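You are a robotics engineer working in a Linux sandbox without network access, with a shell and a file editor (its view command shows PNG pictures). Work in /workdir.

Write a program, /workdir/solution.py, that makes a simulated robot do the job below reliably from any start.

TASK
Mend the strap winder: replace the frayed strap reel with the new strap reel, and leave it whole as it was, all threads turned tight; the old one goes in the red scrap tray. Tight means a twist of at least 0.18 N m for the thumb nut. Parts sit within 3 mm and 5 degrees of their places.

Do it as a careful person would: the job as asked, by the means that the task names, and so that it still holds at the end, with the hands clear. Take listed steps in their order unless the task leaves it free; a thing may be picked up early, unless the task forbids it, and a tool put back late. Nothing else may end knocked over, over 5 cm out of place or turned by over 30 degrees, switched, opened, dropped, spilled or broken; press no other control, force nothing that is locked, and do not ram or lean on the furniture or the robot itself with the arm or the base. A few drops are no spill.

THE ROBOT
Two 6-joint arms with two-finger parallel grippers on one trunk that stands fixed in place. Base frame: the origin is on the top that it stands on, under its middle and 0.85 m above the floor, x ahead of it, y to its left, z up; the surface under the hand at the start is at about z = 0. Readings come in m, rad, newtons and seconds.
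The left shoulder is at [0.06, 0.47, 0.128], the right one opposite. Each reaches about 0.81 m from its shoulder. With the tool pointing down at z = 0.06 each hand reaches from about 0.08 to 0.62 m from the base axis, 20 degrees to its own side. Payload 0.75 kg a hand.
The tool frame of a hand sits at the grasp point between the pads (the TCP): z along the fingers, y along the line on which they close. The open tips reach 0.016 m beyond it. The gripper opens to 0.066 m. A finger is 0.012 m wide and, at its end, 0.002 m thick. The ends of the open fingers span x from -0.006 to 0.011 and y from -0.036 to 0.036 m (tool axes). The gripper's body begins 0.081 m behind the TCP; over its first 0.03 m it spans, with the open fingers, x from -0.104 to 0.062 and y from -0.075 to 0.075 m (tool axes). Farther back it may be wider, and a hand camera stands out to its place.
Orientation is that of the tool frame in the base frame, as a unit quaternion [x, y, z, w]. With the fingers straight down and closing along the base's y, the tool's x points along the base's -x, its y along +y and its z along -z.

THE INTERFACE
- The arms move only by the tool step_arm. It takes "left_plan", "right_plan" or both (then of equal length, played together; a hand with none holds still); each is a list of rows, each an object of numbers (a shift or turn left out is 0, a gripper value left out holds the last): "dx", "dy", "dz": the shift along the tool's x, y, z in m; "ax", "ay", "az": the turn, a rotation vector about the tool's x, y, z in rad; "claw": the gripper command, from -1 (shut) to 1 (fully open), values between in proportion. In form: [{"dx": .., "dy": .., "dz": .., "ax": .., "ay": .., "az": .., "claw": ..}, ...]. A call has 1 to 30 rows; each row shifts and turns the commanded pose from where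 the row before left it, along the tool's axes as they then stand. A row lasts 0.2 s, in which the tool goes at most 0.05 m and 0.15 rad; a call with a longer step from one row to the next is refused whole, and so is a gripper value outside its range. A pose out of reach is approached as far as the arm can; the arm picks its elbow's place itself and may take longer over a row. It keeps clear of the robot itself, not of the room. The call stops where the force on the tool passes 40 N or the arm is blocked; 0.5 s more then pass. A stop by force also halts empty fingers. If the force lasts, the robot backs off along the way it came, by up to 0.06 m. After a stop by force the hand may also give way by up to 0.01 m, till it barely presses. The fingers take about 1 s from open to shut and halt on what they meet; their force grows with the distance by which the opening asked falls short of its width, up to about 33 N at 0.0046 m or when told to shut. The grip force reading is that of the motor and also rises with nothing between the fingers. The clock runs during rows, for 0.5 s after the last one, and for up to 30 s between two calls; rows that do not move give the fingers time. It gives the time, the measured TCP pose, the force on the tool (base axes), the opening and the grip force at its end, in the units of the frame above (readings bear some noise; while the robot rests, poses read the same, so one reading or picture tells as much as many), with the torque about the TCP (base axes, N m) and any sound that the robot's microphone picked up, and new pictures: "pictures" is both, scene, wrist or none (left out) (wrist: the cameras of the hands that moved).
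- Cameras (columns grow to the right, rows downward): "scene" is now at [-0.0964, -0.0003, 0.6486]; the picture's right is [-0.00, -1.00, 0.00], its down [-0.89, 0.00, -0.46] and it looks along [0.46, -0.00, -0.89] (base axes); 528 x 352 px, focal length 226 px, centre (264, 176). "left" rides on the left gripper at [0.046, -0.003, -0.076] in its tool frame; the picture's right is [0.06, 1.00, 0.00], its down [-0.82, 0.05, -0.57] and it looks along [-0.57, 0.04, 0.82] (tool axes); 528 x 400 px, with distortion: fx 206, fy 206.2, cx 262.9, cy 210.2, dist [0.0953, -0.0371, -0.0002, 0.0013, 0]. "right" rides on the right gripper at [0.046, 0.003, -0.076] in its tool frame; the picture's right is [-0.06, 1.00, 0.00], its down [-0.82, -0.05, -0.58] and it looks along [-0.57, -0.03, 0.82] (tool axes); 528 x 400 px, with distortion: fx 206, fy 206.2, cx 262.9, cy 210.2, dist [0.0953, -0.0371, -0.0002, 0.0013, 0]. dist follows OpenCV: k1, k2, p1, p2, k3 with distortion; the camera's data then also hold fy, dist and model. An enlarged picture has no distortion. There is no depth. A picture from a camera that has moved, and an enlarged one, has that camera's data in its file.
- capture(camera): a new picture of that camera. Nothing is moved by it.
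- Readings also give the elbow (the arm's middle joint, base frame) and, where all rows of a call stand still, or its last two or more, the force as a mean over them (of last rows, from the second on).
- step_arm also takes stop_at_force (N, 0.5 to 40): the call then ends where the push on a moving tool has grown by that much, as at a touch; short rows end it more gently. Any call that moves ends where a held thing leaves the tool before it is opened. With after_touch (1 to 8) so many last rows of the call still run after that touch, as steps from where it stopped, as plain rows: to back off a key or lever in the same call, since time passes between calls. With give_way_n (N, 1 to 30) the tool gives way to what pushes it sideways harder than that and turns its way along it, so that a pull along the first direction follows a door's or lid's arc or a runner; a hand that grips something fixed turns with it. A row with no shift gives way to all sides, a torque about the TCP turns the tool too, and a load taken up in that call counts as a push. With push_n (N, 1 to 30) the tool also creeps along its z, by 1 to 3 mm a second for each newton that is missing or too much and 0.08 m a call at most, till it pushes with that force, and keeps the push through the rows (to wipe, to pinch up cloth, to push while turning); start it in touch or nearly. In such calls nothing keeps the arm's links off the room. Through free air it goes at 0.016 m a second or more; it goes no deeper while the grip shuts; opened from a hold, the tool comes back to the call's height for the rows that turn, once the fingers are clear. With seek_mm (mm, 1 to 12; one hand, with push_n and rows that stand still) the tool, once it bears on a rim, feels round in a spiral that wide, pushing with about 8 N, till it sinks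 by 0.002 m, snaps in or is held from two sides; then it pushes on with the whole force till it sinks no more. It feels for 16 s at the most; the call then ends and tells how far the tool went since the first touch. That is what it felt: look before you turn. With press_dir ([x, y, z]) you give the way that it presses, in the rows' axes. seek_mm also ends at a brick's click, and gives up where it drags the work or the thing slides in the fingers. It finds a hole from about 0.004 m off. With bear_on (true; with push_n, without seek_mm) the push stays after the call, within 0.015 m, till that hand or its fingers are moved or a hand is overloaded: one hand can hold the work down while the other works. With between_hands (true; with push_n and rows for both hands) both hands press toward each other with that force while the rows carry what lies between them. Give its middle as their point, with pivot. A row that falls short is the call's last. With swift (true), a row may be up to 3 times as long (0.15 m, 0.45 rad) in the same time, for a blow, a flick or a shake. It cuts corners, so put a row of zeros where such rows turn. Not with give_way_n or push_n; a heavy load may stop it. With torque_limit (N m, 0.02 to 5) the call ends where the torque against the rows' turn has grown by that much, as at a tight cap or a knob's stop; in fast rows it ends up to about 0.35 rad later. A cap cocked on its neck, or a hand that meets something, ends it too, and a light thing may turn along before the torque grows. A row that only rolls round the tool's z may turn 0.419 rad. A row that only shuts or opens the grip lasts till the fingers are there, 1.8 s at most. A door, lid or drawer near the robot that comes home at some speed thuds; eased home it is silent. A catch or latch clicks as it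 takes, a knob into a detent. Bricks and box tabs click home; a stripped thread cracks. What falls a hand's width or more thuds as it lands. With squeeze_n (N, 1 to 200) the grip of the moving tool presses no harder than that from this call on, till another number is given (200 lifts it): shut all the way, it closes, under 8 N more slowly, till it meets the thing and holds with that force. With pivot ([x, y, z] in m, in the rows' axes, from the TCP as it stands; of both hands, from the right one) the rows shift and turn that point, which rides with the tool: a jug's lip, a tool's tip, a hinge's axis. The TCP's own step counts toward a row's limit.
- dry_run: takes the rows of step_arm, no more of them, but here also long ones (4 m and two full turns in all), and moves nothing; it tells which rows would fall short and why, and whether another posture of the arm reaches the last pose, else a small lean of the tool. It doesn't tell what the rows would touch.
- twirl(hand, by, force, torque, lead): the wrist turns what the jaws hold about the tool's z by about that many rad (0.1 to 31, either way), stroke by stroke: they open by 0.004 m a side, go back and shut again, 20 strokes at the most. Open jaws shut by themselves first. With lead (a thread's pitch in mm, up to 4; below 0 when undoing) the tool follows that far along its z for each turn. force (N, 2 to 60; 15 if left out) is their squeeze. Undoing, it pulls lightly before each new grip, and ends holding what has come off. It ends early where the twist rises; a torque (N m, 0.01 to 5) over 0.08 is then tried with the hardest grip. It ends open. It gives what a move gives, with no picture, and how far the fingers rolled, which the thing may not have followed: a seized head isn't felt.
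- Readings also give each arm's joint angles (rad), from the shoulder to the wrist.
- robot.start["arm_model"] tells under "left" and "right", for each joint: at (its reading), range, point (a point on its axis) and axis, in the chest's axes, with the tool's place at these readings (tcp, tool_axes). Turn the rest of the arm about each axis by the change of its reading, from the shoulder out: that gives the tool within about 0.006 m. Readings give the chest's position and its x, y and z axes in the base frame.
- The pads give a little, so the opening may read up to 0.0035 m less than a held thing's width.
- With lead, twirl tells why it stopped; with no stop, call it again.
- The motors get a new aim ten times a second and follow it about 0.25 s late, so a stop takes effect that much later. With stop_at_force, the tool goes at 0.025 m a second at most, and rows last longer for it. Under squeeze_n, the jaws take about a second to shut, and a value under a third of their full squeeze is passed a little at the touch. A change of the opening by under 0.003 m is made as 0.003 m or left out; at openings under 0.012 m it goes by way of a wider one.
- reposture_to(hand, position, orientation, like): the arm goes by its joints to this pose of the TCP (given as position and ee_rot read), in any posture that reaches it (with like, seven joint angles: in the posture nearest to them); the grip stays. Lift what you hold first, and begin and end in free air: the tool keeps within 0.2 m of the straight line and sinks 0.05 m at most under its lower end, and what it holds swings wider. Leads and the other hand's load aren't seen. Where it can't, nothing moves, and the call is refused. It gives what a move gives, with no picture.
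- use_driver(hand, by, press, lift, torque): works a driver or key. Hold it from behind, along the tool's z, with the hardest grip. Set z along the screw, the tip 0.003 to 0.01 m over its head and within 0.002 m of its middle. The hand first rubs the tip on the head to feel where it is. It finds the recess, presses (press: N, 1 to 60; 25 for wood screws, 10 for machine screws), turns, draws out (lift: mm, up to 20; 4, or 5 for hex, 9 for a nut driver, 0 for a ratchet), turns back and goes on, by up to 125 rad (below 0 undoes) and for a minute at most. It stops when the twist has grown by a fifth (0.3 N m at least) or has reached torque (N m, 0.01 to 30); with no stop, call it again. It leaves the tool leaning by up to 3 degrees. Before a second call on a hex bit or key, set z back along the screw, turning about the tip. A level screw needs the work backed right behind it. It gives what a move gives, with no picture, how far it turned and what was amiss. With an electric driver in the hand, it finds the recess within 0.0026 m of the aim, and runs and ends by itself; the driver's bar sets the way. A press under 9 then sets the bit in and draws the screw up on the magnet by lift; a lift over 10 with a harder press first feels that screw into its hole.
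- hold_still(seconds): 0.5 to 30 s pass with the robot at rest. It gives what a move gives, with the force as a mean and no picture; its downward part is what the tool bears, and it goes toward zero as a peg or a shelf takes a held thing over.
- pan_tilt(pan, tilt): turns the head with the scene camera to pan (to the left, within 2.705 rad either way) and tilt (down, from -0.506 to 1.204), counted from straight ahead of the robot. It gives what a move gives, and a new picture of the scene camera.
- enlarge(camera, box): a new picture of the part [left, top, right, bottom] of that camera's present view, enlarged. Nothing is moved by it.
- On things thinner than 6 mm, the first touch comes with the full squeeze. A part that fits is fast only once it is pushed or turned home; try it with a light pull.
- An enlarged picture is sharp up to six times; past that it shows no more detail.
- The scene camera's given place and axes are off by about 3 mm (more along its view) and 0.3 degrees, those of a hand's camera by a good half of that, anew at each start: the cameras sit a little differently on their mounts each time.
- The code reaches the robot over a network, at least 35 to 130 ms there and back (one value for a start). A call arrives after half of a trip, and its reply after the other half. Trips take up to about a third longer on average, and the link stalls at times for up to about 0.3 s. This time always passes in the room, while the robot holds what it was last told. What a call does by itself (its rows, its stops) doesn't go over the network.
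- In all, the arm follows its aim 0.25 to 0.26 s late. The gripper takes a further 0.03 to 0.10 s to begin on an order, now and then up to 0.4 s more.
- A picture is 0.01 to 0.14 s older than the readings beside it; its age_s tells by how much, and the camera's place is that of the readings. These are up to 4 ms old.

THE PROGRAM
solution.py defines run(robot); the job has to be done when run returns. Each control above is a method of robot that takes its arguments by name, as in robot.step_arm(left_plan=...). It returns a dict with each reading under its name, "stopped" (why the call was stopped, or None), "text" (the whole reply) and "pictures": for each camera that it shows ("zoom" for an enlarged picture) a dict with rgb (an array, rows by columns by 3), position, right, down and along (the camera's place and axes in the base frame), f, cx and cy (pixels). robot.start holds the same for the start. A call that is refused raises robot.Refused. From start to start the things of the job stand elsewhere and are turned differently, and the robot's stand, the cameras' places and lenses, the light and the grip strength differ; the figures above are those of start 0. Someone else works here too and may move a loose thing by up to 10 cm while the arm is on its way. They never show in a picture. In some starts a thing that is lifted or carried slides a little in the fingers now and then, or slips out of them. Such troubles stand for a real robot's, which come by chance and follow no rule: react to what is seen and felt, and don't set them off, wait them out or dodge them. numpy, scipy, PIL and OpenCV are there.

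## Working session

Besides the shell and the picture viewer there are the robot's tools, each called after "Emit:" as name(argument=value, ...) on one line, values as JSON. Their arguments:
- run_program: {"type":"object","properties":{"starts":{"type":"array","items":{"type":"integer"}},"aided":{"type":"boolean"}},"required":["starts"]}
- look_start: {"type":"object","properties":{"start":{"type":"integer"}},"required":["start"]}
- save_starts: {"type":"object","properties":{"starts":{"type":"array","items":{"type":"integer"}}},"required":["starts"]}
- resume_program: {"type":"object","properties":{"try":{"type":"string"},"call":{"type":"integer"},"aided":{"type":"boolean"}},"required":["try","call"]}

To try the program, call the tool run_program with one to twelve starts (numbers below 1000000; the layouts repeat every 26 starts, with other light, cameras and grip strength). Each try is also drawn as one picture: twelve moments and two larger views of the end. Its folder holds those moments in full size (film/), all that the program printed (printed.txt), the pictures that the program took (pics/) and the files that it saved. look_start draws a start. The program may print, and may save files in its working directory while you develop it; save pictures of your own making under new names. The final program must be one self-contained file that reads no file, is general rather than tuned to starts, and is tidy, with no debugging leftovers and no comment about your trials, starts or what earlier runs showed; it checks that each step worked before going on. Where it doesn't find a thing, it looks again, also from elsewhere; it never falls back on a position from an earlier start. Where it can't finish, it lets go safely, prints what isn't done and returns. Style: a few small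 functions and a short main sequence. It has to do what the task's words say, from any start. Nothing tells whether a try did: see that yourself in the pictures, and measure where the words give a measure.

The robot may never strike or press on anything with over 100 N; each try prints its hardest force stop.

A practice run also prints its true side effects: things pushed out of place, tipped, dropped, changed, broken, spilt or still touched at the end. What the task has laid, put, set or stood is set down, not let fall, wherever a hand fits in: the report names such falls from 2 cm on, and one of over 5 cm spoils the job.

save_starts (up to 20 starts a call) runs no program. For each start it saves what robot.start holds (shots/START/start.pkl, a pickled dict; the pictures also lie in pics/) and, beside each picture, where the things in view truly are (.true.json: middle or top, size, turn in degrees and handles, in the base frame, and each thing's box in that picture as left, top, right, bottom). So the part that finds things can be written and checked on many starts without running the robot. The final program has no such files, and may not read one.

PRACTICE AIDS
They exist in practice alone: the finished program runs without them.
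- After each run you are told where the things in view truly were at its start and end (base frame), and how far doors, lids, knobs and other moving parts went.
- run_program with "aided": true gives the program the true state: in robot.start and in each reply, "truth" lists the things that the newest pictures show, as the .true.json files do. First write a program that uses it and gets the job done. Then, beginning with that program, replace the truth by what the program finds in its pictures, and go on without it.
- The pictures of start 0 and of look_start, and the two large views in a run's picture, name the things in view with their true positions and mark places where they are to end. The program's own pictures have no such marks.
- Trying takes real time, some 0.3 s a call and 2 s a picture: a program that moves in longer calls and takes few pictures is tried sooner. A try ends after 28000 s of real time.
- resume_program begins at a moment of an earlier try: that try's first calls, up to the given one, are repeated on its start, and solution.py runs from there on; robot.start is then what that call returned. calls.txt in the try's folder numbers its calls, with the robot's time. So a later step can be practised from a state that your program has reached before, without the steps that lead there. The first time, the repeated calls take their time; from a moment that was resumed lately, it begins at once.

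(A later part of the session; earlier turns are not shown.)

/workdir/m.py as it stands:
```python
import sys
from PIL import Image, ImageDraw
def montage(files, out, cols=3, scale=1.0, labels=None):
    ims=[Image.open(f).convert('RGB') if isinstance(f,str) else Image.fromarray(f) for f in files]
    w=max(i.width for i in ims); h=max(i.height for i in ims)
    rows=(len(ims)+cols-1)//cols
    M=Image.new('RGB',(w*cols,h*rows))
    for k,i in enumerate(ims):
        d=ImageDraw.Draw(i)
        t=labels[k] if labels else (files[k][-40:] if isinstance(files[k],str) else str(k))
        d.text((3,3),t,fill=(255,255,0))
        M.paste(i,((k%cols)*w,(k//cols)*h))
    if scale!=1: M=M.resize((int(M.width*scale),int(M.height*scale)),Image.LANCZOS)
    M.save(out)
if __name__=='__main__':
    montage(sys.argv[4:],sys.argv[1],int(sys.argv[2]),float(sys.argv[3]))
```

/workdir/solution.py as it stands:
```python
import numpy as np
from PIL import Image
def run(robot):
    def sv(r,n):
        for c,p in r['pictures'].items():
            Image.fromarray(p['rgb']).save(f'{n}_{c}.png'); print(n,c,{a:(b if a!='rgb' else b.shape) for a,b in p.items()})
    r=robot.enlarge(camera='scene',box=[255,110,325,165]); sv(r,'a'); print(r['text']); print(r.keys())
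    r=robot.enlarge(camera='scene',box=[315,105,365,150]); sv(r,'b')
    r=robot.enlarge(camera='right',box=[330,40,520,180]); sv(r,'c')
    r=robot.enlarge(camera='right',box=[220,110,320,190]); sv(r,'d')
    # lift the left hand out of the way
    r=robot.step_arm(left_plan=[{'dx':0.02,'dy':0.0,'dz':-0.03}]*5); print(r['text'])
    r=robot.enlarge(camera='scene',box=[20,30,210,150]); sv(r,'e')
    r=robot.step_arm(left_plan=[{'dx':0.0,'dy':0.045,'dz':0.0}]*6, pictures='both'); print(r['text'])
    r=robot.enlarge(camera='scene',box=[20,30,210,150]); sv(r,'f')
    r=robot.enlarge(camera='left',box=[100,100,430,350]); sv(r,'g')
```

View /workdir/v/a.png

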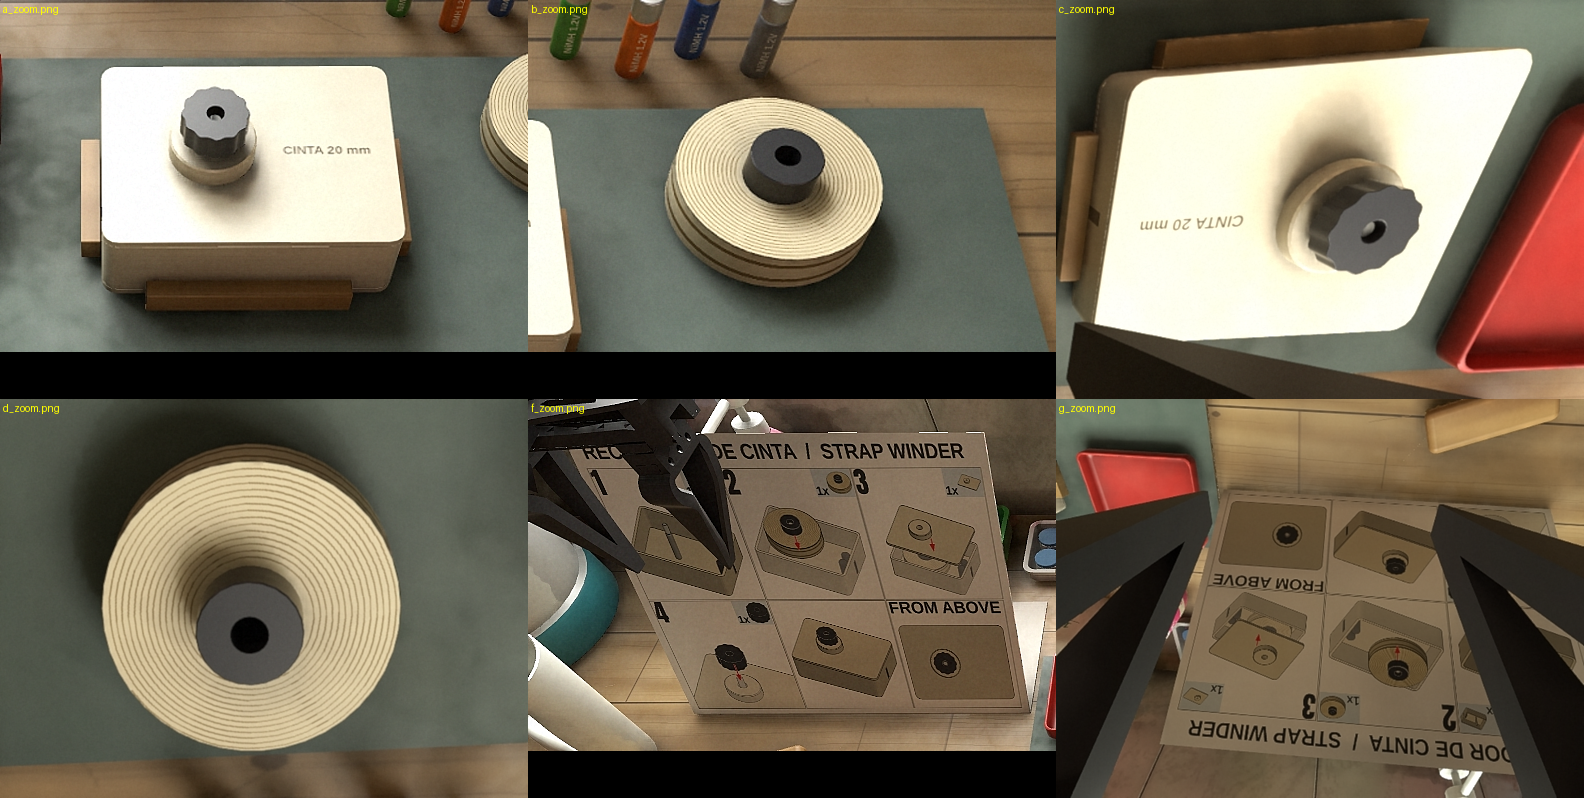

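```bash
cd /workdir; cat > devlog.py <<'E'

# ---- development logging
import pickle as _pk, time as _time
class _Log:
    def __init__(self, robot):
        self._r = robot; self.start = robot.start; self.Refused = robot.Refused; self.log = []
        self._add('start', {}, robot.start)
    def _add(self, name, kw, r):
        d = {k: v for k, v in r.items() if k != 'pictures'}
        d['pictures'] = {c: {a: b for a, b in p.items() if a != 'rgb'} for c, p in r.get('pictures', {}).items()}
        self.log.append((name, kw, d))
    def __getattr__(self, name):
        f = getattr(self._r, name)
        def g(**kw):
            r = f(**kw); self._add(name, kw, r); return r
        return g
_run = run
def run(robot):
    L = _Log(robot)
    try: _run(L)
    finally: _pk.dump(L.log, open('log.pkl', 'wb'))
E
cat > e1.py <<'E'
import numpy as np
from scipy.spatial.transform import Rotation as Rot
np.set_printoptions(precision=4,suppress=True)
DOWN=np.diag([-1.,1,-1])
def pose(r,h): return np.array(r[h+'_position']), Rot.from_quat(r[h+'_ee_rot']).as_matrix()
def rows(p,R,p2,R2,step=0.03,**kw):
    rv=Rot.from_matrix(R.T@R2).as_rotvec()
    n=int(max(1,np.ceil(np.linalg.norm(p2-p)/step),np.ceil(np.linalg.norm(rv)/0.12)))
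    out=[]
    for i in range(n):
        Ri=R@Rot.from_rotvec(rv*i/n).as_matrix()
        d=Ri.T@(p2-p)/n
        out.append(dict(dx=d[0],dy=d[1],dz=d[2],ax=rv[0]/n,ay=rv[1]/n,az=rv[2]/n,**kw))
    return out
def run(robot):
    r=robot.start
    T={t['name']:t for t in r['truth']}
    nut=np.array(T['thumb nut']['centre'])
    def show(n,r):
        p,R=pose(r,'right'); print(n,p,np.degrees(Rot.from_matrix(R@DOWN.T).as_rotvec()).round(2),r['right_ft_force'],r['stopped'])
    r=robot.step_arm(left_plan=[{'dx':0.01,'dy':0.04}]*4)
    for tgt in [nut+[-0.02,-0.05,0.12],nut+[0,0,0.09],nut+[0,0,0.05]]:
        print('target',tgt)
        for k in range(3):
            p,R=pose(r,'right')
            r=robot.step_arm(right_plan=rows(p,R,tgt,DOWN)); show('move',r)
        for k in range(2):
            r=robot.step_arm(right_plan=[{}]); show('still',r)
        robot.capture(camera='right')
        robot.enlarge(camera='right',box=[132,40,396,240])
    robot.enlarge(camera='scene',box=[230,40,380,170])
    for d in [0.001]*4+[-0.001]*6:
        r=robot.step_arm(right_plan=[{'dx':d}]); show('dx %g'%d,r)
    for d in [0.001]*4+[-0.001]*6:
        r=robot.step_arm(right_plan=[{'dz':d}]); show('dz %g'%d,r)
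    r=robot.step_arm(right_plan=[{'claw':-1}],pictures='wrist'); show('shut',r)
E
cat e1.py devlog.py > solution.py
```

```text
(no output)
```

Emit:
run_program(starts=[0], aided=true)

```text
start 0: the program ran to its end; ended at 34 s after 44 calls; force stops 0; side effects: none; picture: runs/004_start0/film.png
truly, at the start (base frame, m): new strap reel middle [0.407, -0.259, 0.027], turned -61.0 degrees; winder cover middle [0.363, -0.08, 0.056], turned -90.0 degrees; thumb nut middle [0.363, -0.061, 0.076], turned -90.0 degrees; red scrap tray top [0.395, 0.12, 0.013], turned -90.0 degrees; stain spray trigger middle [0.503, 0.103, 0.183], turned to -0.0 degrees (shut 0.0, open 18.0); scrap tray middle [0.395, 0.12, 0.02], turned -90.0 degrees; stain spray middle [0.535, 0.108, 0.118], turned -170.0 degrees; winder case middle [0.363, -0.08, 0.045], turned -90.0 degrees; winder board middle [0.333, -0.08, 0.012], turned -90.0 degrees; soap flaker crank middle [0.293, -0.48, 0.098], turned to 0.0 degrees (shut 0.0, open 360.0); rechargeable battery middle [0.498, -0.27, 0.025], turned -90.0 degrees; rechargeable battery middle [0.498, -0.21, 0.025], turned -90.0 degrees; rechargeable battery middle [0.51, -0.24, 0.025], turned -90.0 degrees; rechargeable battery middle [0.51, -0.18, 0.025], turned -90.0 degrees; sprayer pump handle middle [0.63, -0.03, 0.241], slid to 0.0 (shut 0.0, open 0.09); flake drawer middle [0.371, -0.48, 0.027], slid to 0.0 (shut 0.0, open 0.08)
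truly, at the end (base frame, m): new strap reel middle [0.407, -0.259, 0.027], turned -61.0 degrees; winder cover middle [0.363, -0.08, 0.056], turned -90.0 degrees; thumb nut middle [0.363, -0.061, 0.076], turned -90.0 degrees; red scrap tray top [0.395, 0.12, 0.013], turned -90.0 degrees; winder case middle [0.363, -0.08, 0.045], turned -90.0 degrees; winder board middle [0.333, -0.08, 0.012], turned -90.0 degrees; rechargeable battery middle [0.51, -0.18, 0.025], turned -90.0 degrees; scrap tray middle [0.395, 0.12, 0.02], turned -90.0 degrees; rechargeable battery middle [0.498, -0.21, 0.025], turned -90.0 degrees; stain spray trigger middle [0.503, 0.103, 0.183], turned to -0.0 degrees (shut 0.0, open 18.0); rechargeable battery middle [0.51, -0.24, 0.025], turned -90.0 degrees; stain spray middle [0.535, 0.108, 0.118], turned -170.0 degrees; rechargeable battery middle [0.498, -0.27, 0.025], turned -90.0 degrees; pressure sprayer middle [0.63, -0.037, 0.105], turned 90.0 degrees; sprayer trigger button middle [0.63, -0.088, 0.21], slid to -0.0 (shut 0.0, open 0.004); strap winder leaflet middle [0.474, 0.428, 0.133], turned -90.0 degrees
truly, parts that move: stain spray trigger turns from 0 (shut) to 18 (open) degrees: -0 at the start, -0 to -0 on the way, -0 at the end; soap flaker crank turns from 0 (shut) to 360 (open) degrees: 0 at the start, 0 to 0 on the way, 0 at the end; sprayer pump handle slides from 0 (shut) to 90 (open) mm: 0 at the start, 0 to 0 on the way, 0 at the end; flake drawer slides from 0 (shut) to 80 (open) mm: 0 at the start, 0 to 0 on the way, 0 at the end; sprayer trigger button slides from 0 (shut) to 4 (open) mm: -0 at the start, -0 to -0 on the way, -0 at the end
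9 -0.1093  0.1957] [ 0.   -0.11  0.  ] [-1.9, -2.8, -1.2] None
target [ 0.363 -0.061  0.166]
move [ 0.3629 -0.062   0.1666] [ 0.11 -0.23 -0.11] [-2.2, -5.0, -1.2] None
move [ 0.3635 -0.06    0.1669] [ 0.11 -0.23 -0.11] [-2.9, -4.7, -1.5] None
move [ 0.363  -0.0597  0.1667] [ 0.11 -0.11 -0.11] [-2.1, -2.8, -0.3] None
still [ 0.363  -0.0596  0.1667] [ 0.11 -0.11 -0.11] [-2.0, -4.2, -0.7] None
still [ 0.3629 -0.0596  0.1666] [ 0.11 -0.11 -0.11] [-1.0, -1.6, 0.4] None
target [ 0.363 -0.061  0.126]
move [ 0.3616 -0.0567  0.1292] [0.46 0.23 0.11] [0.5, 0.8, 1.2] None
move [ 0.3612 -0.0591  0.1261] [-0.11  0.34  0.11] [-0.2, 0.3, 0.5] None
move [ 0.3621 -0.0616  0.1192] [-0.23  0.34  0.11] [1.8, 3.2, 0.1] None
still [ 0.3622 -0.0617  0.119 ] [-0.23  0.34  0.11] [2.7, 2.9, 1.3] None
still [ 0.3622 -0.0618  0.119 ] [-0.34  0.34  0.11] [1.3, 2.6, 1.6] None
dx 0.001 [ 0.3622 -0.0619  0.1187] [-0.34  0.34  0.11] [3.0, 3.3, 0.8] None
dx 0.001 [ 0.3622 -0.0618  0.1185] [-0.34  0.34  0.11] [0.4, 3.0, -0.1] None
dx 0.001 [ 0.3613 -0.063   0.1159] [-0.57  0.46  0.11] [2.9, 3.8, 0.6] None
dx 0.001 [ 0.361  -0.0637  0.1143] [-0.8   0.57  0.11] [3.8, 5.1, 0.5] None
dx -0.001 [ 0.361  -0.0636  0.1144] [-0.69  0.46  0.11] [2.6, 4.7, 0.1] None
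dx -0.001 [ 0.361  -0.0636  0.1144] [-0.69  0.46  0.11] [0.9, 2.0, 0.4] None
dx -0.001 [ 0.3608 -0.064   0.1146] [-0.8   0.57  0.11] [-0.9, -0.8, -2.0] None
dx -0.001 [ 0.361  -0.0638  0.1154] [-0.8   0.57  0.11] [-2.5, -2.1, -1.5] None
dx -0.001 [ 0.3622 -0.0646  0.1155] [-0.8   0.57  0.11] [-2.0, -1.7, -0.9] None
dx -0.001 [ 0.3623 -0.0646  0.1157] [-0.69  0.46  0.11] [-2.7, -1.6, -1.3] None
dz 0.001 [ 0.3636 -0.0632  0.1191] [-0.34  0.34  0.11] [-2.9, -3.6, -1.3] None
dz 0.001 [ 0.3638 -0.063   0.1192] [-0.34  0.23  0.11] [-0.7, -0.1, 0.4] None
dz 0.001 [ 0.3641 -0.0627  0.1192] [-0.23  0.11  0.11] [-1.4, -0.5, -0.7] None
dz 0.001 [ 0.3646 -0.0621  0.1178] [0.   0.   0.11] [1.1, 1.7, 0.1] None
dz -0.001 [ 0.3641 -0.0628  0.1178] [-0.23  0.11  0.11] [-0.2, -0.8, -0.2] None
dz -0.001 [ 0.3641 -0.063   0.1178] [-0.23  0.23  0.11] [-0.4, 0.1, 0.2] None
dz -0.001 [ 0.3639 -0.0631  0.1177] [-0.46  0.23  0.11] [-0.2, -0.3, -0.2] None
dz -0.001 [ 0.3639 -0.064   0.1179] [-0.46  0.34  0.11] [-0.3, -0.3, -1.1] None
dz -0.001 [ 0.3636 -0.0645  0.1181] [-0.69  0.46  0.11] [-1.9, -1.4, -1.4] None
dz -0.001 [ 0.3638 -0.0643  0.1206] [-0.57  0.34  0.11] [-2.2, -2.1, -1.7] None
shut [ 0.3646 -0.0652  0.1217] [-0.92  0.34  0.23] [-3.0, -2.8, -1.0] None
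```

```bash
cd /workdir; head -8 runs/004_start0/printed.txt; ls runs/004_start0/pics/*.png; cd runs/004_start0; python3 ../../m.py ../../v/a.png 3 1 $(ls pics/*.png | tail -n +4); python3 - <<'E'
import pickle
L=pickle.load(open('log.pkl','rb'))
print(L[-1][2]['text']); print(L[-1][2]['truth'][:4])
E
```

```text
target [ 0.343 -0.111  0.196]
move [ 0.3438 -0.1151  0.1957] [-0.57  0.23  0.11] [-1.6, -2.2, -1.7] None
move [ 0.3446 -0.1114  0.1952] [-0.11  0.    0.  ] [-2.1, -3.4, -1.2] None
move [ 0.3429 -0.1095  0.1955] [ 0.   -0.11  0.  ] [-1.9, -2.8, -1.3] None
still [ 0.3429 -0.1094  0.1956] [ 0.   -0.11  0.  ] [-1.1, -4.2, -1.2] None
still [ 0.3429 -0.1093  0.1957] [ 0.   -0.11  0.  ] [-1.9, -2.8, -1.2] None
target [ 0.363 -0.061  0.166]
move [ 0.3629 -0.062   0.1666] [ 0.11 -0.23 -0.11] [-2.2, -5.0, -1.2] None
runs/004_start0/pics/000_left.png
runs/004_start0/pics/000_right.png
runs/004_start0/pics/000_scene.png
runs/004_start0/pics/008_right.png
runs/004_start0/pics/009_zoom.png
runs/004_start0/pics/016_right.png
runs/004_start0/pics/017_zoom.png
runs/004_start0/pics/023_right.png
runs/004_start0/pics/024_zoom.png
runs/004_start0/pics/025_zoom.png
runs/004_start0/pics/049_right.png
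t: 34.1
left_position: [0.2991, 0.2587, 0.2288]
left_ee_rot: [0.001, 1.0, 0.007, -0.007]
left_ft_force: [0.5, -1.4, 0.6]
left_mean force: [0.7, -0.86, -0.2]
left_moment: [0.05, -0.04, 0.03]
left_finger_gap: 0.066
left_grip_force: 0.1
left_joint angles: [0.724, -0.12, 0.0, 1.705, -0.002, 1.576, 0.721]
left_elbow: [0.0771, 0.4549, 0.4331]
right_position: [0.3646, -0.0652, 0.1217]
right_ee_rot: [-0.002, 1.0, -0.008, -0.003]
right_ft_force: [-3.0, -2.8, -1.0]
right_mean force: [-1.5, -1.56, -0.72]
right_moment: [0.02, 0.01, 0.01]
right_finger_gap: 0.0
right_grip_force: 22.8
right_joint angles: [0.929, 0.565, 0.0, 1.1, -0.005, 1.492, 0.925]
right_elbow: [0.186, -0.3012, 0.3501]
right joints allow a turn about the tool's z of: [2.094, -3.84]
chest position: [0.0, -0.0, 0.1282]
chest axes: [[1.0, 0.0, 0.0], [0.0, 1.0, 0.0], [0.0, 0.0, 1.0]]
head pan, tilt: [-0.003, 1.094]
[{'name': 'new strap reel', 'centre': [0.407, -0.259, 0.027], 'size': [0.09, 0.09, 0.036], 'yaw': -61.0, 'tilt': 0, 'foot_top_z': [0.009, 0.045]}, {'name': 'winder cover', 'centre': [0.363, -0.08, 0.056], 'size': [0.15, 0.112, 0.022], 'yaw': -90.0, 'tilt': 0, 'foot_top_z': [0.045, 0.067]}, {'name': 'thumb nut', 'centre': [0.363, -0.061, 0.076], 'size': [0.034, 0.034, 0.018], 'yaw': -90.0, 'tilt': 0, 'foot_top_z': [0.067, 0.085]}, {'name': 'red scrap tray', 'top': [0.395, 0.12, 0.013], 'size': [0.134, 0.119], 'yaw': -90.0}]
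```

View /workdir/v/a.png

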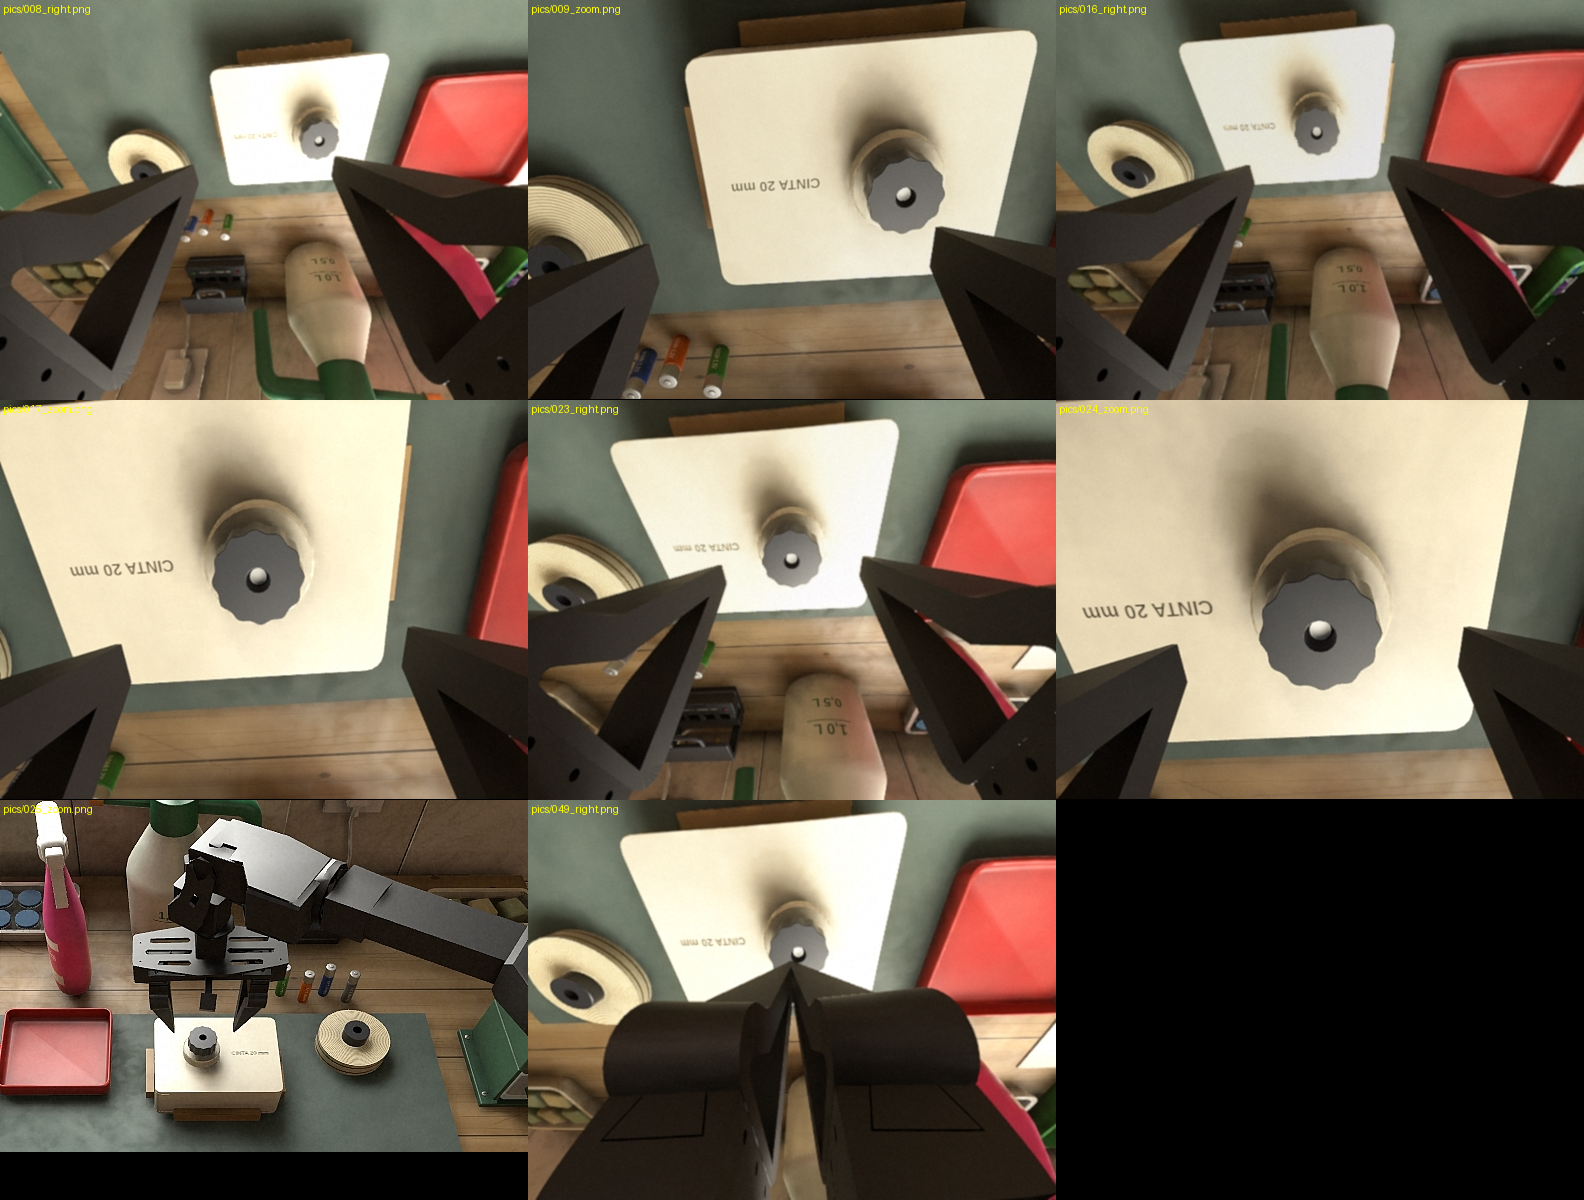

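```bash
cd /workdir; cat > vis0.py <<'E'
import numpy as np, cv2, json, pickle, glob, os
from PIL import Image
from scipy.spatial.transform import Rotation as Rot
from scipy.ndimage import map_coordinates, gaussian_filter
from scipy.optimize import least_squares
np.set_printoptions(precision=4,suppress=True,linewidth=160)
def loadpic(fn):
    d=json.load(open(fn[:-4]+'.json')); d['rgb']=np.array(Image.open(fn).convert('RGB')); return d
class Cam:
    def __init__(s,pic):
        s.p=np.array(pic['position'],float); s.R=Rot.from_matrix(np.column_stack([pic['right'],pic['down'],pic['along']])).as_matrix()
        s.f=np.array([pic['f'],pic.get('fy',pic['f'])]); s.c=np.array([pic['cx'],pic['cy']])-0.5
        s.k=np.array(pic.get('dist',np.zeros(5)),float); s.rgb=pic['rgb']
    def proj(s,P,p=None,R=None):
        q=(P-(s.p if p is None else p))@(s.R if R is None else R)
        x,y=q[...,0]/q[...,2],q[...,1]/q[...,2]; r2=x*x+y*y; k=s.k
        g=1+k[0]*r2+k[1]*r2*r2
        return np.stack([x*g+2*k[2]*x*y+k[3]*(r2+2*x*x),y*g+k[2]*(r2+2*y*y)+2*k[3]*x*y],-1)*s.f+s.c
    def ray(s,uv):
        uv=np.array(uv,float).reshape(-1,1,2)
        K=np.array([[s.f[0],0,s.c[0]],[0,s.f[1],s.c[1]],[0,0,1]])
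        n=cv2.undistortPoints(uv,K,s.k).reshape(-1,2)
        return np.c_[n,np.ones(len(n))]@s.R.T
def circle(r,z,c=(0,0),n=60):
    a=np.arange(n)*2*np.pi/n
    return np.c_[c[0]+r*np.cos(a),c[1]+r*np.sin(a),np.full(n,z)]
def rrect(hx,hy,r,z,c=(0,0),n=24):
    P=[]
    cs=[(hx-r,hy-r),(-hx+r,hy-r),(-hx+r,-hy+r),(hx-r,-hy+r)]
    for i,cc in enumerate(cs):
        a=(i+np.linspace(0,1,5))*np.pi/2
        arc=np.c_[cc[0]+r*np.cos(a),cc[1]+r*np.sin(a)]
        nx=np.array(cs[(i+1)%4])+r*np.array([np.cos(a[-1]),np.sin(a[-1])])
        P+= [arc, np.linspace(arc[-1],nx,n+2)[1:-1]]
    P=np.vstack(P)+c
    return np.c_[P,np.full(len(P),z)]
def draw(cam,curves,p=None,R=None,s=2,col=(255,0,255)):
    im=cv2.resize(cam.rgb,None,fx=s,fy=s,interpolation=cv2.INTER_CUBIC)
    for P in curves:
        for u in (cam.proj(P,p,R)+0.5)*s-0.5:
            if np.all(np.abs(u)<1e4): cv2.circle(im,(int(round(u[0]*16)),int(round(u[1]*16))),12,col,-1,cv2.LINE_AA,4)
    return im
E
cat > t1.py <<'E'
from vis0 import *
from m import montage
ims=[]
for f in ['000_right','008_right','016_right','023_right','024_zoom','025_zoom']:
    c=Cam(loadpic(f'runs/004_start0/pics/{f}.png'))
    ims.append(draw(c,[rrect(.056,.075,.008,.051,(.363,-.08)),circle(.017,.085,(.363,-.061)),circle(.045,.029,(.407,-.259))],s=1))
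montage(ims,'v/a.png',3)
E
python3 t1.py
```

```text
(no output)
```

View /workdir/v/a.png

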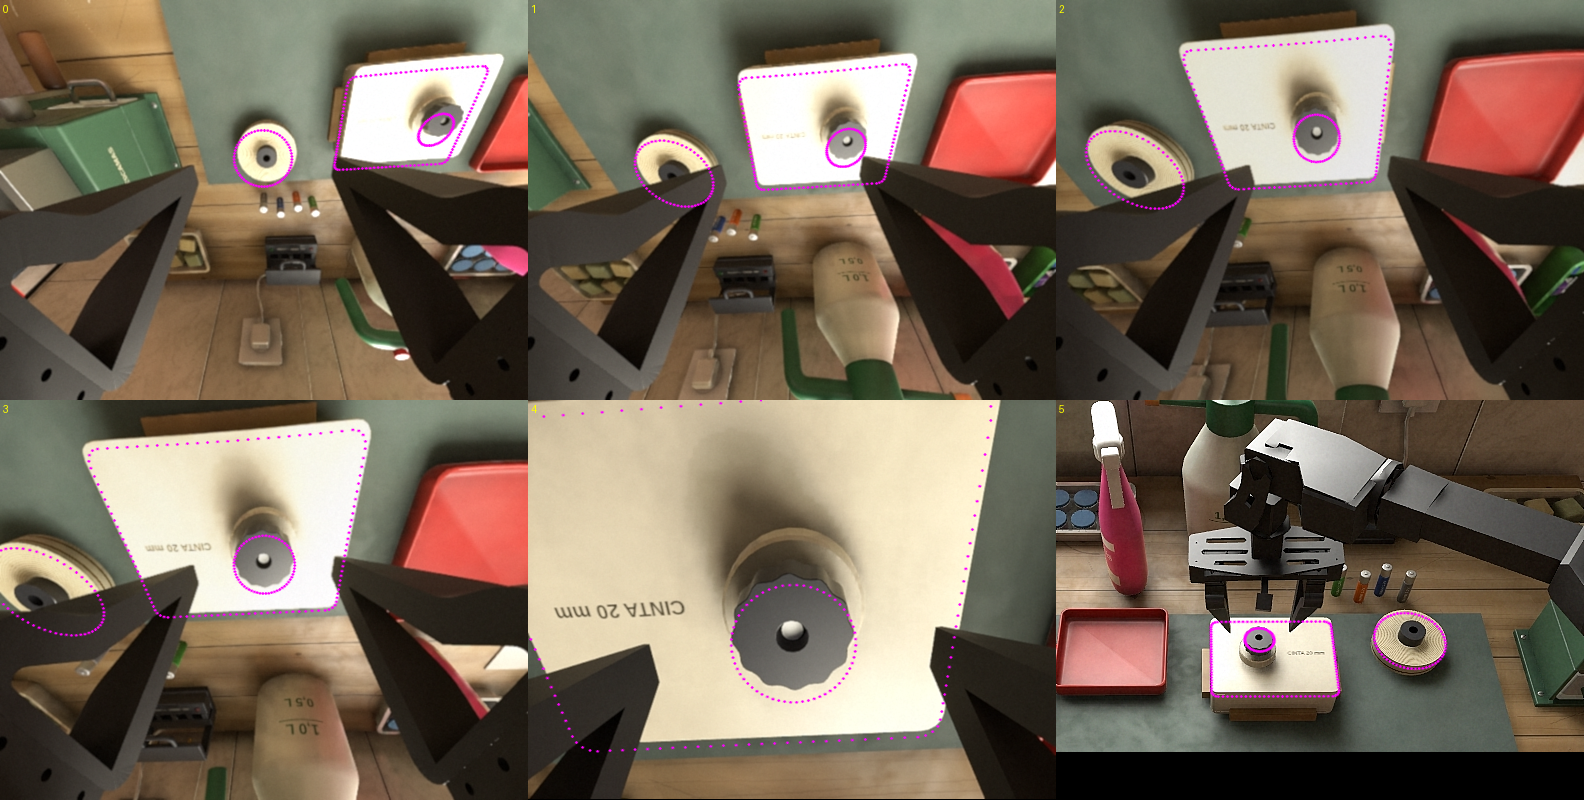

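```bash
cd /workdir; cat >> vis0.py <<'E'
def normals(uv):
    t=np.roll(uv,-1,0)-np.roll(uv,1,0); t/=np.linalg.norm(t,axis=1)[:,None]+1e-9
    n=np.c_[t[:,1],-t[:,0]]
    if np.sum((uv-uv.mean(0))*n)<0: n=-n
    return n
def edges(gray,uv,n,reach,sign):
    s=np.arange(-reach,reach+.01,.5)
    X=uv[:,None,:]+s[None,:,None]*n[:,None,:]
    prof=map_coordinates(gray,[X[...,1],X[...,0]],order=1,mode='nearest')
    g=np.gradient(prof,axis=1)*2
    g=g*sign if sign else np.abs(g)
    i=np.argmax(g[:,1:-1],1)+1; k=np.arange(len(uv))
    a,b,c=g[k,i-1],g[k,i],g[k,i+1]
    off=s[i]+.5*np.clip(.5*(a-c)/np.minimum(a-2*b+c,-1e-6),-1,1)
    ok=(uv[:,0]>2)&(uv[:,1]>2)&(uv[:,0]<gray.shape[1]-3)&(uv[:,1]<gray.shape[0]-3)&(b>=a)&(b>=c)
    return uv+off[:,None]*n,b*ok
def fitcam(cam,curves,reaches=(14,8,4,2.5),x0=None,prior=(.02,.2),thr=4):
    gray=gaussian_filter(cam.rgb.astype(float).mean(2),.7)
    x=np.zeros(6) if x0 is None else x0
    ps=lambda x:(cam.p+x[:3],Rot.from_rotvec(x[3:]).as_matrix()@cam.R)
    for reach in reaches:
        obs=[]
        for P,sg in curves:
            uv=cam.proj(P,*ps(x)); n=normals(uv); e,w=edges(gray,uv,n,reach,sg); k=w>thr
            obs.append((k,e[k],n[k]))
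        def res(x): return np.concatenate([((cam.proj(P[k],*ps(x))-e)*n).sum(1) for (P,sg),(k,e,n) in zip(curves,obs)]+[x[:3]/prior[0]*.3,x[3:]/prior[1]*.3])
        x=least_squares(res,x,loss='cauchy',f_scale=reach/8,x_scale=[.001]*3+[.01]*3).x
    return x,ps(x),obs,res(x)
E
cat > t2.py <<'E'
from vis0 import *
from m import montage
ims=[]
for zc in [.055]:
  for f in ['004_start0/pics/'+f for f in ['000_right','008_right','009_zoom','016_right','017_zoom','023_right','024_zoom','049_right','025_zoom']]+['003_start0/pics/001_zoom']:
    c=Cam(loadpic(f'runs/{f}.png'))
    cur=[(rrect(.056,.075,.008,zc,(.363,-.08)),-1),(circle(.0165,.085,(.363,-.061)),1)]
    z=max(1,c.f[0]/400)
    x,(p,R),obs,res=fitcam(c,cur[:1],reaches=np.array((16,12,8,4,2.5))*z)
    tcp=c.p+c.R@np.array([0,-.012,.088])
    print(f,'dp',x[:3]*1000,'rot',np.degrees(x[3:]),'tcp err',1000*(p+R@np.array([0,-.012,.088])-tcp).round(4),np.median(abs(res)).round(2))
    ims.append(draw(c,[P for P,s in cur],p,R,s=1))
montage(ims[:9],'v/a.png',3)
E
python3 t2.py
```

```text
004_start0/pics/000_right dp [ 1.6546  2.725  -0.8887] rot [-1.2849 -1.3479 -0.6488] tcp err [3.5 0.5 0.2] 0.09
004_start0/pics/008_right dp [0.5113 2.8959 0.1725] rot [-1.0868 -1.5298 -0.4879] tcp err [2.6 1.1 1.4] 0.08
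004_start0/pics/009_zoom dp [-0.9261  2.4413  0.323 ] rot [-0.9915 -1.8451 -0.4764] tcp err [1.6 0.7 1.7] 0.09
004_start0/pics/016_right dp [0.0447 1.7713 0.1609] rot [-0.6734 -1.5485 -0.5544] tcp err [2.1 0.4 1.3] 0.08
004_start0/pics/017_zoom dp [-0.4889  2.1282  0.3003] rot [-0.7547 -1.7054 -0.5712] tcp err [1.8 0.7 1.6] 0.08
004_start0/pics/023_right dp [-0.427   1.7211  0.5366] rot [-0.7358 -1.5961 -0.2683] tcp err [1.7 0.5 1.7] 0.09
004_start0/pics/024_zoom dp [-2.225   2.6904 -0.1752] rot [-1.0048 -2.2394 -0.4124] tcp err [0.8 1.  1.5] 0.06
004_start0/pics/049_right dp [ -0.669  -19.283    2.4989] rot [ 5.9412 -1.8278 -0.811 ] tcp err [  1.8 -11.7   3.8] 0.18
004_start0/pics/025_zoom dp [-5.9112  2.5183 -4.6549] rot [-0.2163 -0.3764 -0.106 ] tcp err [-5.4  2.1 -4.3] 0.15
003_start0/pics/001_zoom dp [-4.732  -2.3531 -2.9649] rot [ 0.1254 -0.2284  0.0464] tcp err [-4.4 -2.2 -2.8] 0.1
```

View /workdir/v/a.png

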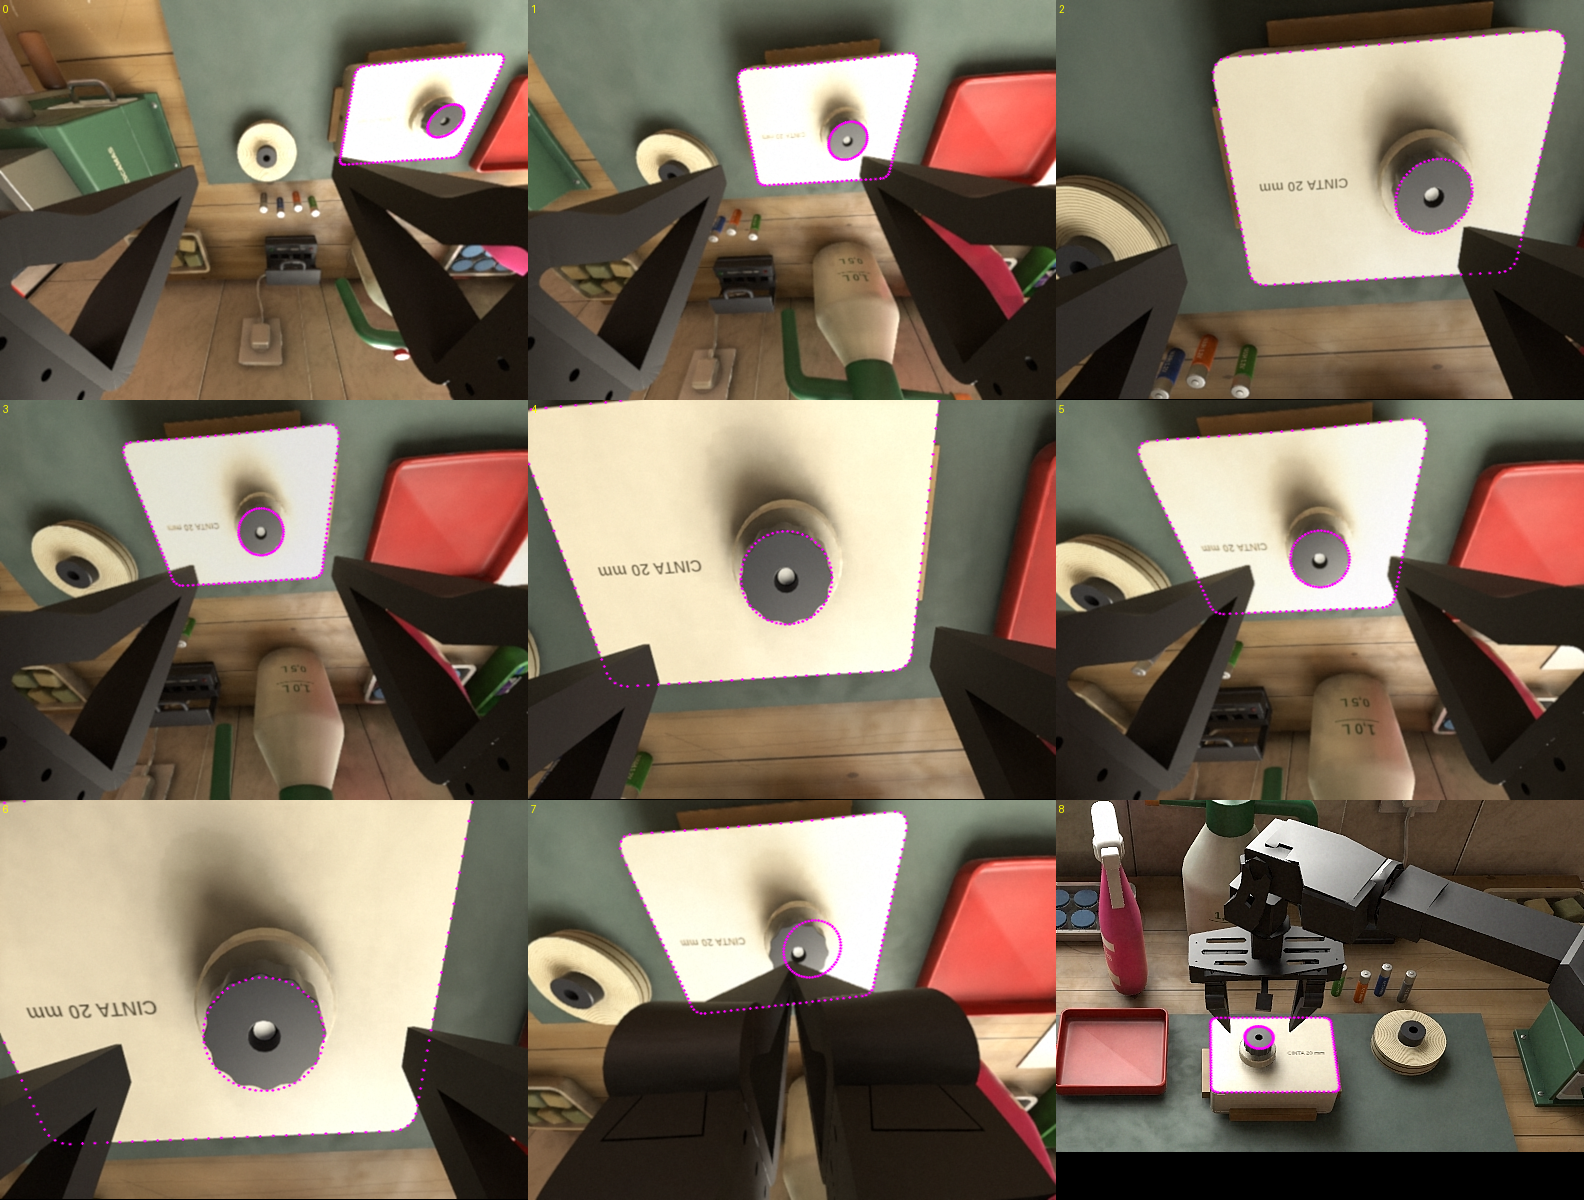

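```bash
cd /workdir; cat > e2.py <<'E'
import numpy as np
from scipy.spatial.transform import Rotation as Rot
DOWN=np.diag([-1.,1,-1])
def pose(r,h): return np.array(r[h+'_position']), Rot.from_quat(r[h+'_ee_rot']).as_matrix()
def rows(p,R,p2,R2,step=0.03,**kw):
    rv=Rot.from_matrix(R.T@R2).as_rotvec()
    n=int(max(1,np.ceil(np.linalg.norm(p2-p)/step),np.ceil(np.linalg.norm(rv)/0.12)))
    out=[]
    for i in range(n):
        Ri=R@Rot.from_rotvec(rv*i/n).as_matrix()
        d=Ri.T@(p2-p)/n
        out.append(dict(dx=d[0],dy=d[1],dz=d[2],ax=rv[0]/n,ay=rv[1]/n,az=rv[2]/n,**kw))
    return out
def run(robot):
    r=robot.start
    T={t['name']:t for t in r['truth']}
    nut=np.array(T['thumb nut']['centre'])
    r=robot.step_arm(left_plan=[{'dx':0.01,'dy':0.04}]*4)
    p,R=pose(robot.start,'right')
    rng=np.random.default_rng(0)
    base=nut+[0,0,0.07]
    off=np.zeros(3); rv=np.zeros(3)
    for k in range(120):
        s=[0.002,0.005,0.012][k//40]
        off=0.9*off+rng.normal(size=3)*s*[1,1,.6]; rv=0.9*rv+rng.normal(size=3)*s*3
        p2=base+off; R2=Rot.from_rotvec(rv).as_matrix()@DOWN
        r=robot.step_arm(right_plan=rows(p,R,p2,R2)+[{}]); p,R=p2,R2
        if 'reach' in r['text']: print(k,'reach')
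        if k%10==9: robot.capture(camera='right')
E
cat e2.py devlog.py > solution.py
cat > t3.py <<'E'
from vis0 import *
from m import montage
ims=[]
for s in range(26):
    T={t['name']:t for c in ['scene','left','right'] for t in json.load(open(f'shots/{s}/pics/000_{c}.true.json'))['things']}
    cc=T['winder cover']['centre']
    out=f'{s:2d}'
    for h in ['right','left']:
        c=Cam(loadpic(f'shots/{s}/pics/000_{h}.png'))
        cur=[(rrect(.056,.075,.008,.055,cc[:2]),-1),(circle(.0165,.085,(cc[0],cc[1]+.019)),1)]
        x,(p,R),obs,res=fitcam(c,cur,reaches=np.array((24,16,12,8,4,2.5)),thr=8)
        tcp=c.p+c.R@np.array([0,-.012,.088])
        out+=f' | {h} rot {np.degrees(x[3:]).round(1)} tcp {(1000*(p+R@np.array([0,-.012,.088])-tcp)).round(1)} {np.median(abs(res)):.2f}'
        if h=='right': ims.append(draw(c,[P for P,s in cur],p,R,s=1)[:240])
    print(out)
montage(ims[:18],'v/a.png',3)
E
python3 t3.py
```

```text
 0 | right rot [-2.2 -1.1 -0.6] tcp [4.3 2.7 5.4] 0.17 | left rot [4.  1.7 0.7] tcp [ -7.9 -18.4  41.7] 0.21
 1 | right rot [-2.6 -2.4  3.8] tcp [3.2 1.8 3.6] 0.20 | left rot [ 0.5 -1.9 -2.3] tcp [  0.9 -19.8 -20.3] 0.26
 2 | right rot [-0.5  3.6 -4.7] tcp [ 4.1 -6.5  4.3] 0.10 | left rot [ 2.6 -5.6 -1.6] tcp [ 0.5 -8.4  2.7] 0.15
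 3 | right rot [-1.2  0.2  0.3] tcp [5.5 0.2 2.9] 0.12 | left rot [-1.3  4.5 -2.9] tcp [-2.2  6.4  3.3] 0.14
 4 | right rot [ 2.8  3.3 -1.1] tcp [-1.8  1.1  5.4] 0.12 | left rot [-1.3  1.1  0.5] tcp [-2.6 -1.1  1.3] 0.15
 5 | right rot [ 1.3 -0.5 -0.4] tcp [-1.   3.3  2.6] 0.09 | left rot [ 2.5 -3.4  2.8] tcp [ 2.9 -6.   1.8] 0.12
 6 | right rot [1.3 1.  3.4] tcp [-3.4  5.   7. ] 0.13 | left rot [ 2.9  0.3 -2.5] tcp [ 4.8  3.5 -1.3] 0.18
 7 | right rot [-4.3 -0.8 -2.7] tcp [4.5 1.1 2.1] 0.21 | left rot [26.8 24.6 -1.6] tcp [  85.3 -125.8   52.8] 0.24
 8 | right rot [-2.4  6.5 -5.5] tcp [18.4 18.6 18.1] 0.19 | left rot [0.4 0.9 1.3] tcp [ 2.5  0.6 -2.5] 0.21
 9 | right rot [-1.1 -1.   1.6] tcp [0.2 4.5 5.7] 0.16 | left rot [7.3 2.3 1. ] tcp [-13.8 -14.2  50.5] 0.18
10 | right rot [-10.1  -2.3   2.8] tcp [10.7 23.  27.6] 0.17 | left rot [-1.5  0.   2.2] tcp [-0.8 -5.9 -1.3] 0.15
11 | right rot [-2.9 -1.7  1.1] tcp [3.1 2.6 3.9] 0.14 | left rot [ 1.9  1.  -3.3] tcp [3.4 5.7 0.4] 0.19
12 | right rot [-1.2  2.  -0.5] tcp [ 2.2 -4.9 -0.3] 0.14 | left rot [ 15.2 -36.7   2.4] tcp [-156.2  -74.9  -30. ] 0.20
13 | right rot [-1.9  0.7  0.5] tcp [3.  3.5 4.9] 0.15 | left rot [ 2.6  0.2 -2. ] tcp [2.6 3.6 4.2] 0.16
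14 | right rot [ 0.3  2.7 -1.1] tcp [-1.6 -1.2  7.1] 0.13 | left rot [ 1.4 -2.6  1.7] tcp [ 3.6 -5.1 -0.6] 0.13
15 | right rot [-0.1  1.9  1.5] tcp [-1.3 -0.7  5.1] 0.15 | left rot [-2.   2.2 -0.2] tcp [-2.4 -1.   0.8] 0.17
16 | right rot [-3.4 -0.2 -2.3] tcp [ 7.8 -5.3  2.3] 0.13 | left rot [-1.6  1.7 -1.4] tcp [-4.3 -2.6  3.5] 0.15
17 | right rot [-0.1  1.6 -0.1] tcp [ 0.4 -2.8  2.1] 0.16 | left rot [-1.4  1.7  3.1] tcp [0.6 0.1 1.1] 0.19
18 | right rot [ 0.8 -1.3 -2.4] tcp [ 1.9  7.6 -1.2] 0.17 | left rot [19.3 14.2  4.7] tcp [ 54.9 -90.3  58.2] 0.38
19 | right rot [-1.1 -0.9 -2.1] tcp [ 2.5  5.  -1.8] 0.15 | left rot [-1.3  0.8  1.7] tcp [ 1.3 -3.1  0.7] 0.14
20 | right rot [-3.1  0.3  0.1] tcp [ 5.9 -3.6 -1.1] 0.16 | left rot [-1.1 -2.3 -1.3] tcp [-1.5 -6.5  0.5] 0.12
21 | right rot [-0.2  0.7 -0.1] tcp [-0.6 -0.9 -0.1] 0.13 | left rot [-0.7  1.7  0.9] tcp [-3.1  0.4  4. ] 0.14
22 | right rot [-10.6 -36.7  -2.6] tcp [-145.    37.9  -59.1] 0.35 | left rot [1.3 3.2 1.8] tcp [2.6 6.9 3.1] 0.19
23 | right rot [-3.5 -1.2  1.2] tcp [ 0.8 -1.   0.6] 0.11 | left rot [ 4.5 -1.7  0.4] tcp [7.8 0.5 1.2] 0.14
24 | right rot [-2.9 -1.2 -0. ] tcp [7.6 6.  0.9] 0.21 | left rot [ 1.7 -1.7  1.2] tcp [ 4.6 -3.  -6.1] 0.23
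25 | right rot [-1.7 -3.2 -0.1] tcp [1.7 1.3 1.6] 0.14 | left rot [ 0.3 -1.8 -0.5] tcp [-1.7 -6.4 -0.2] 0.14
```

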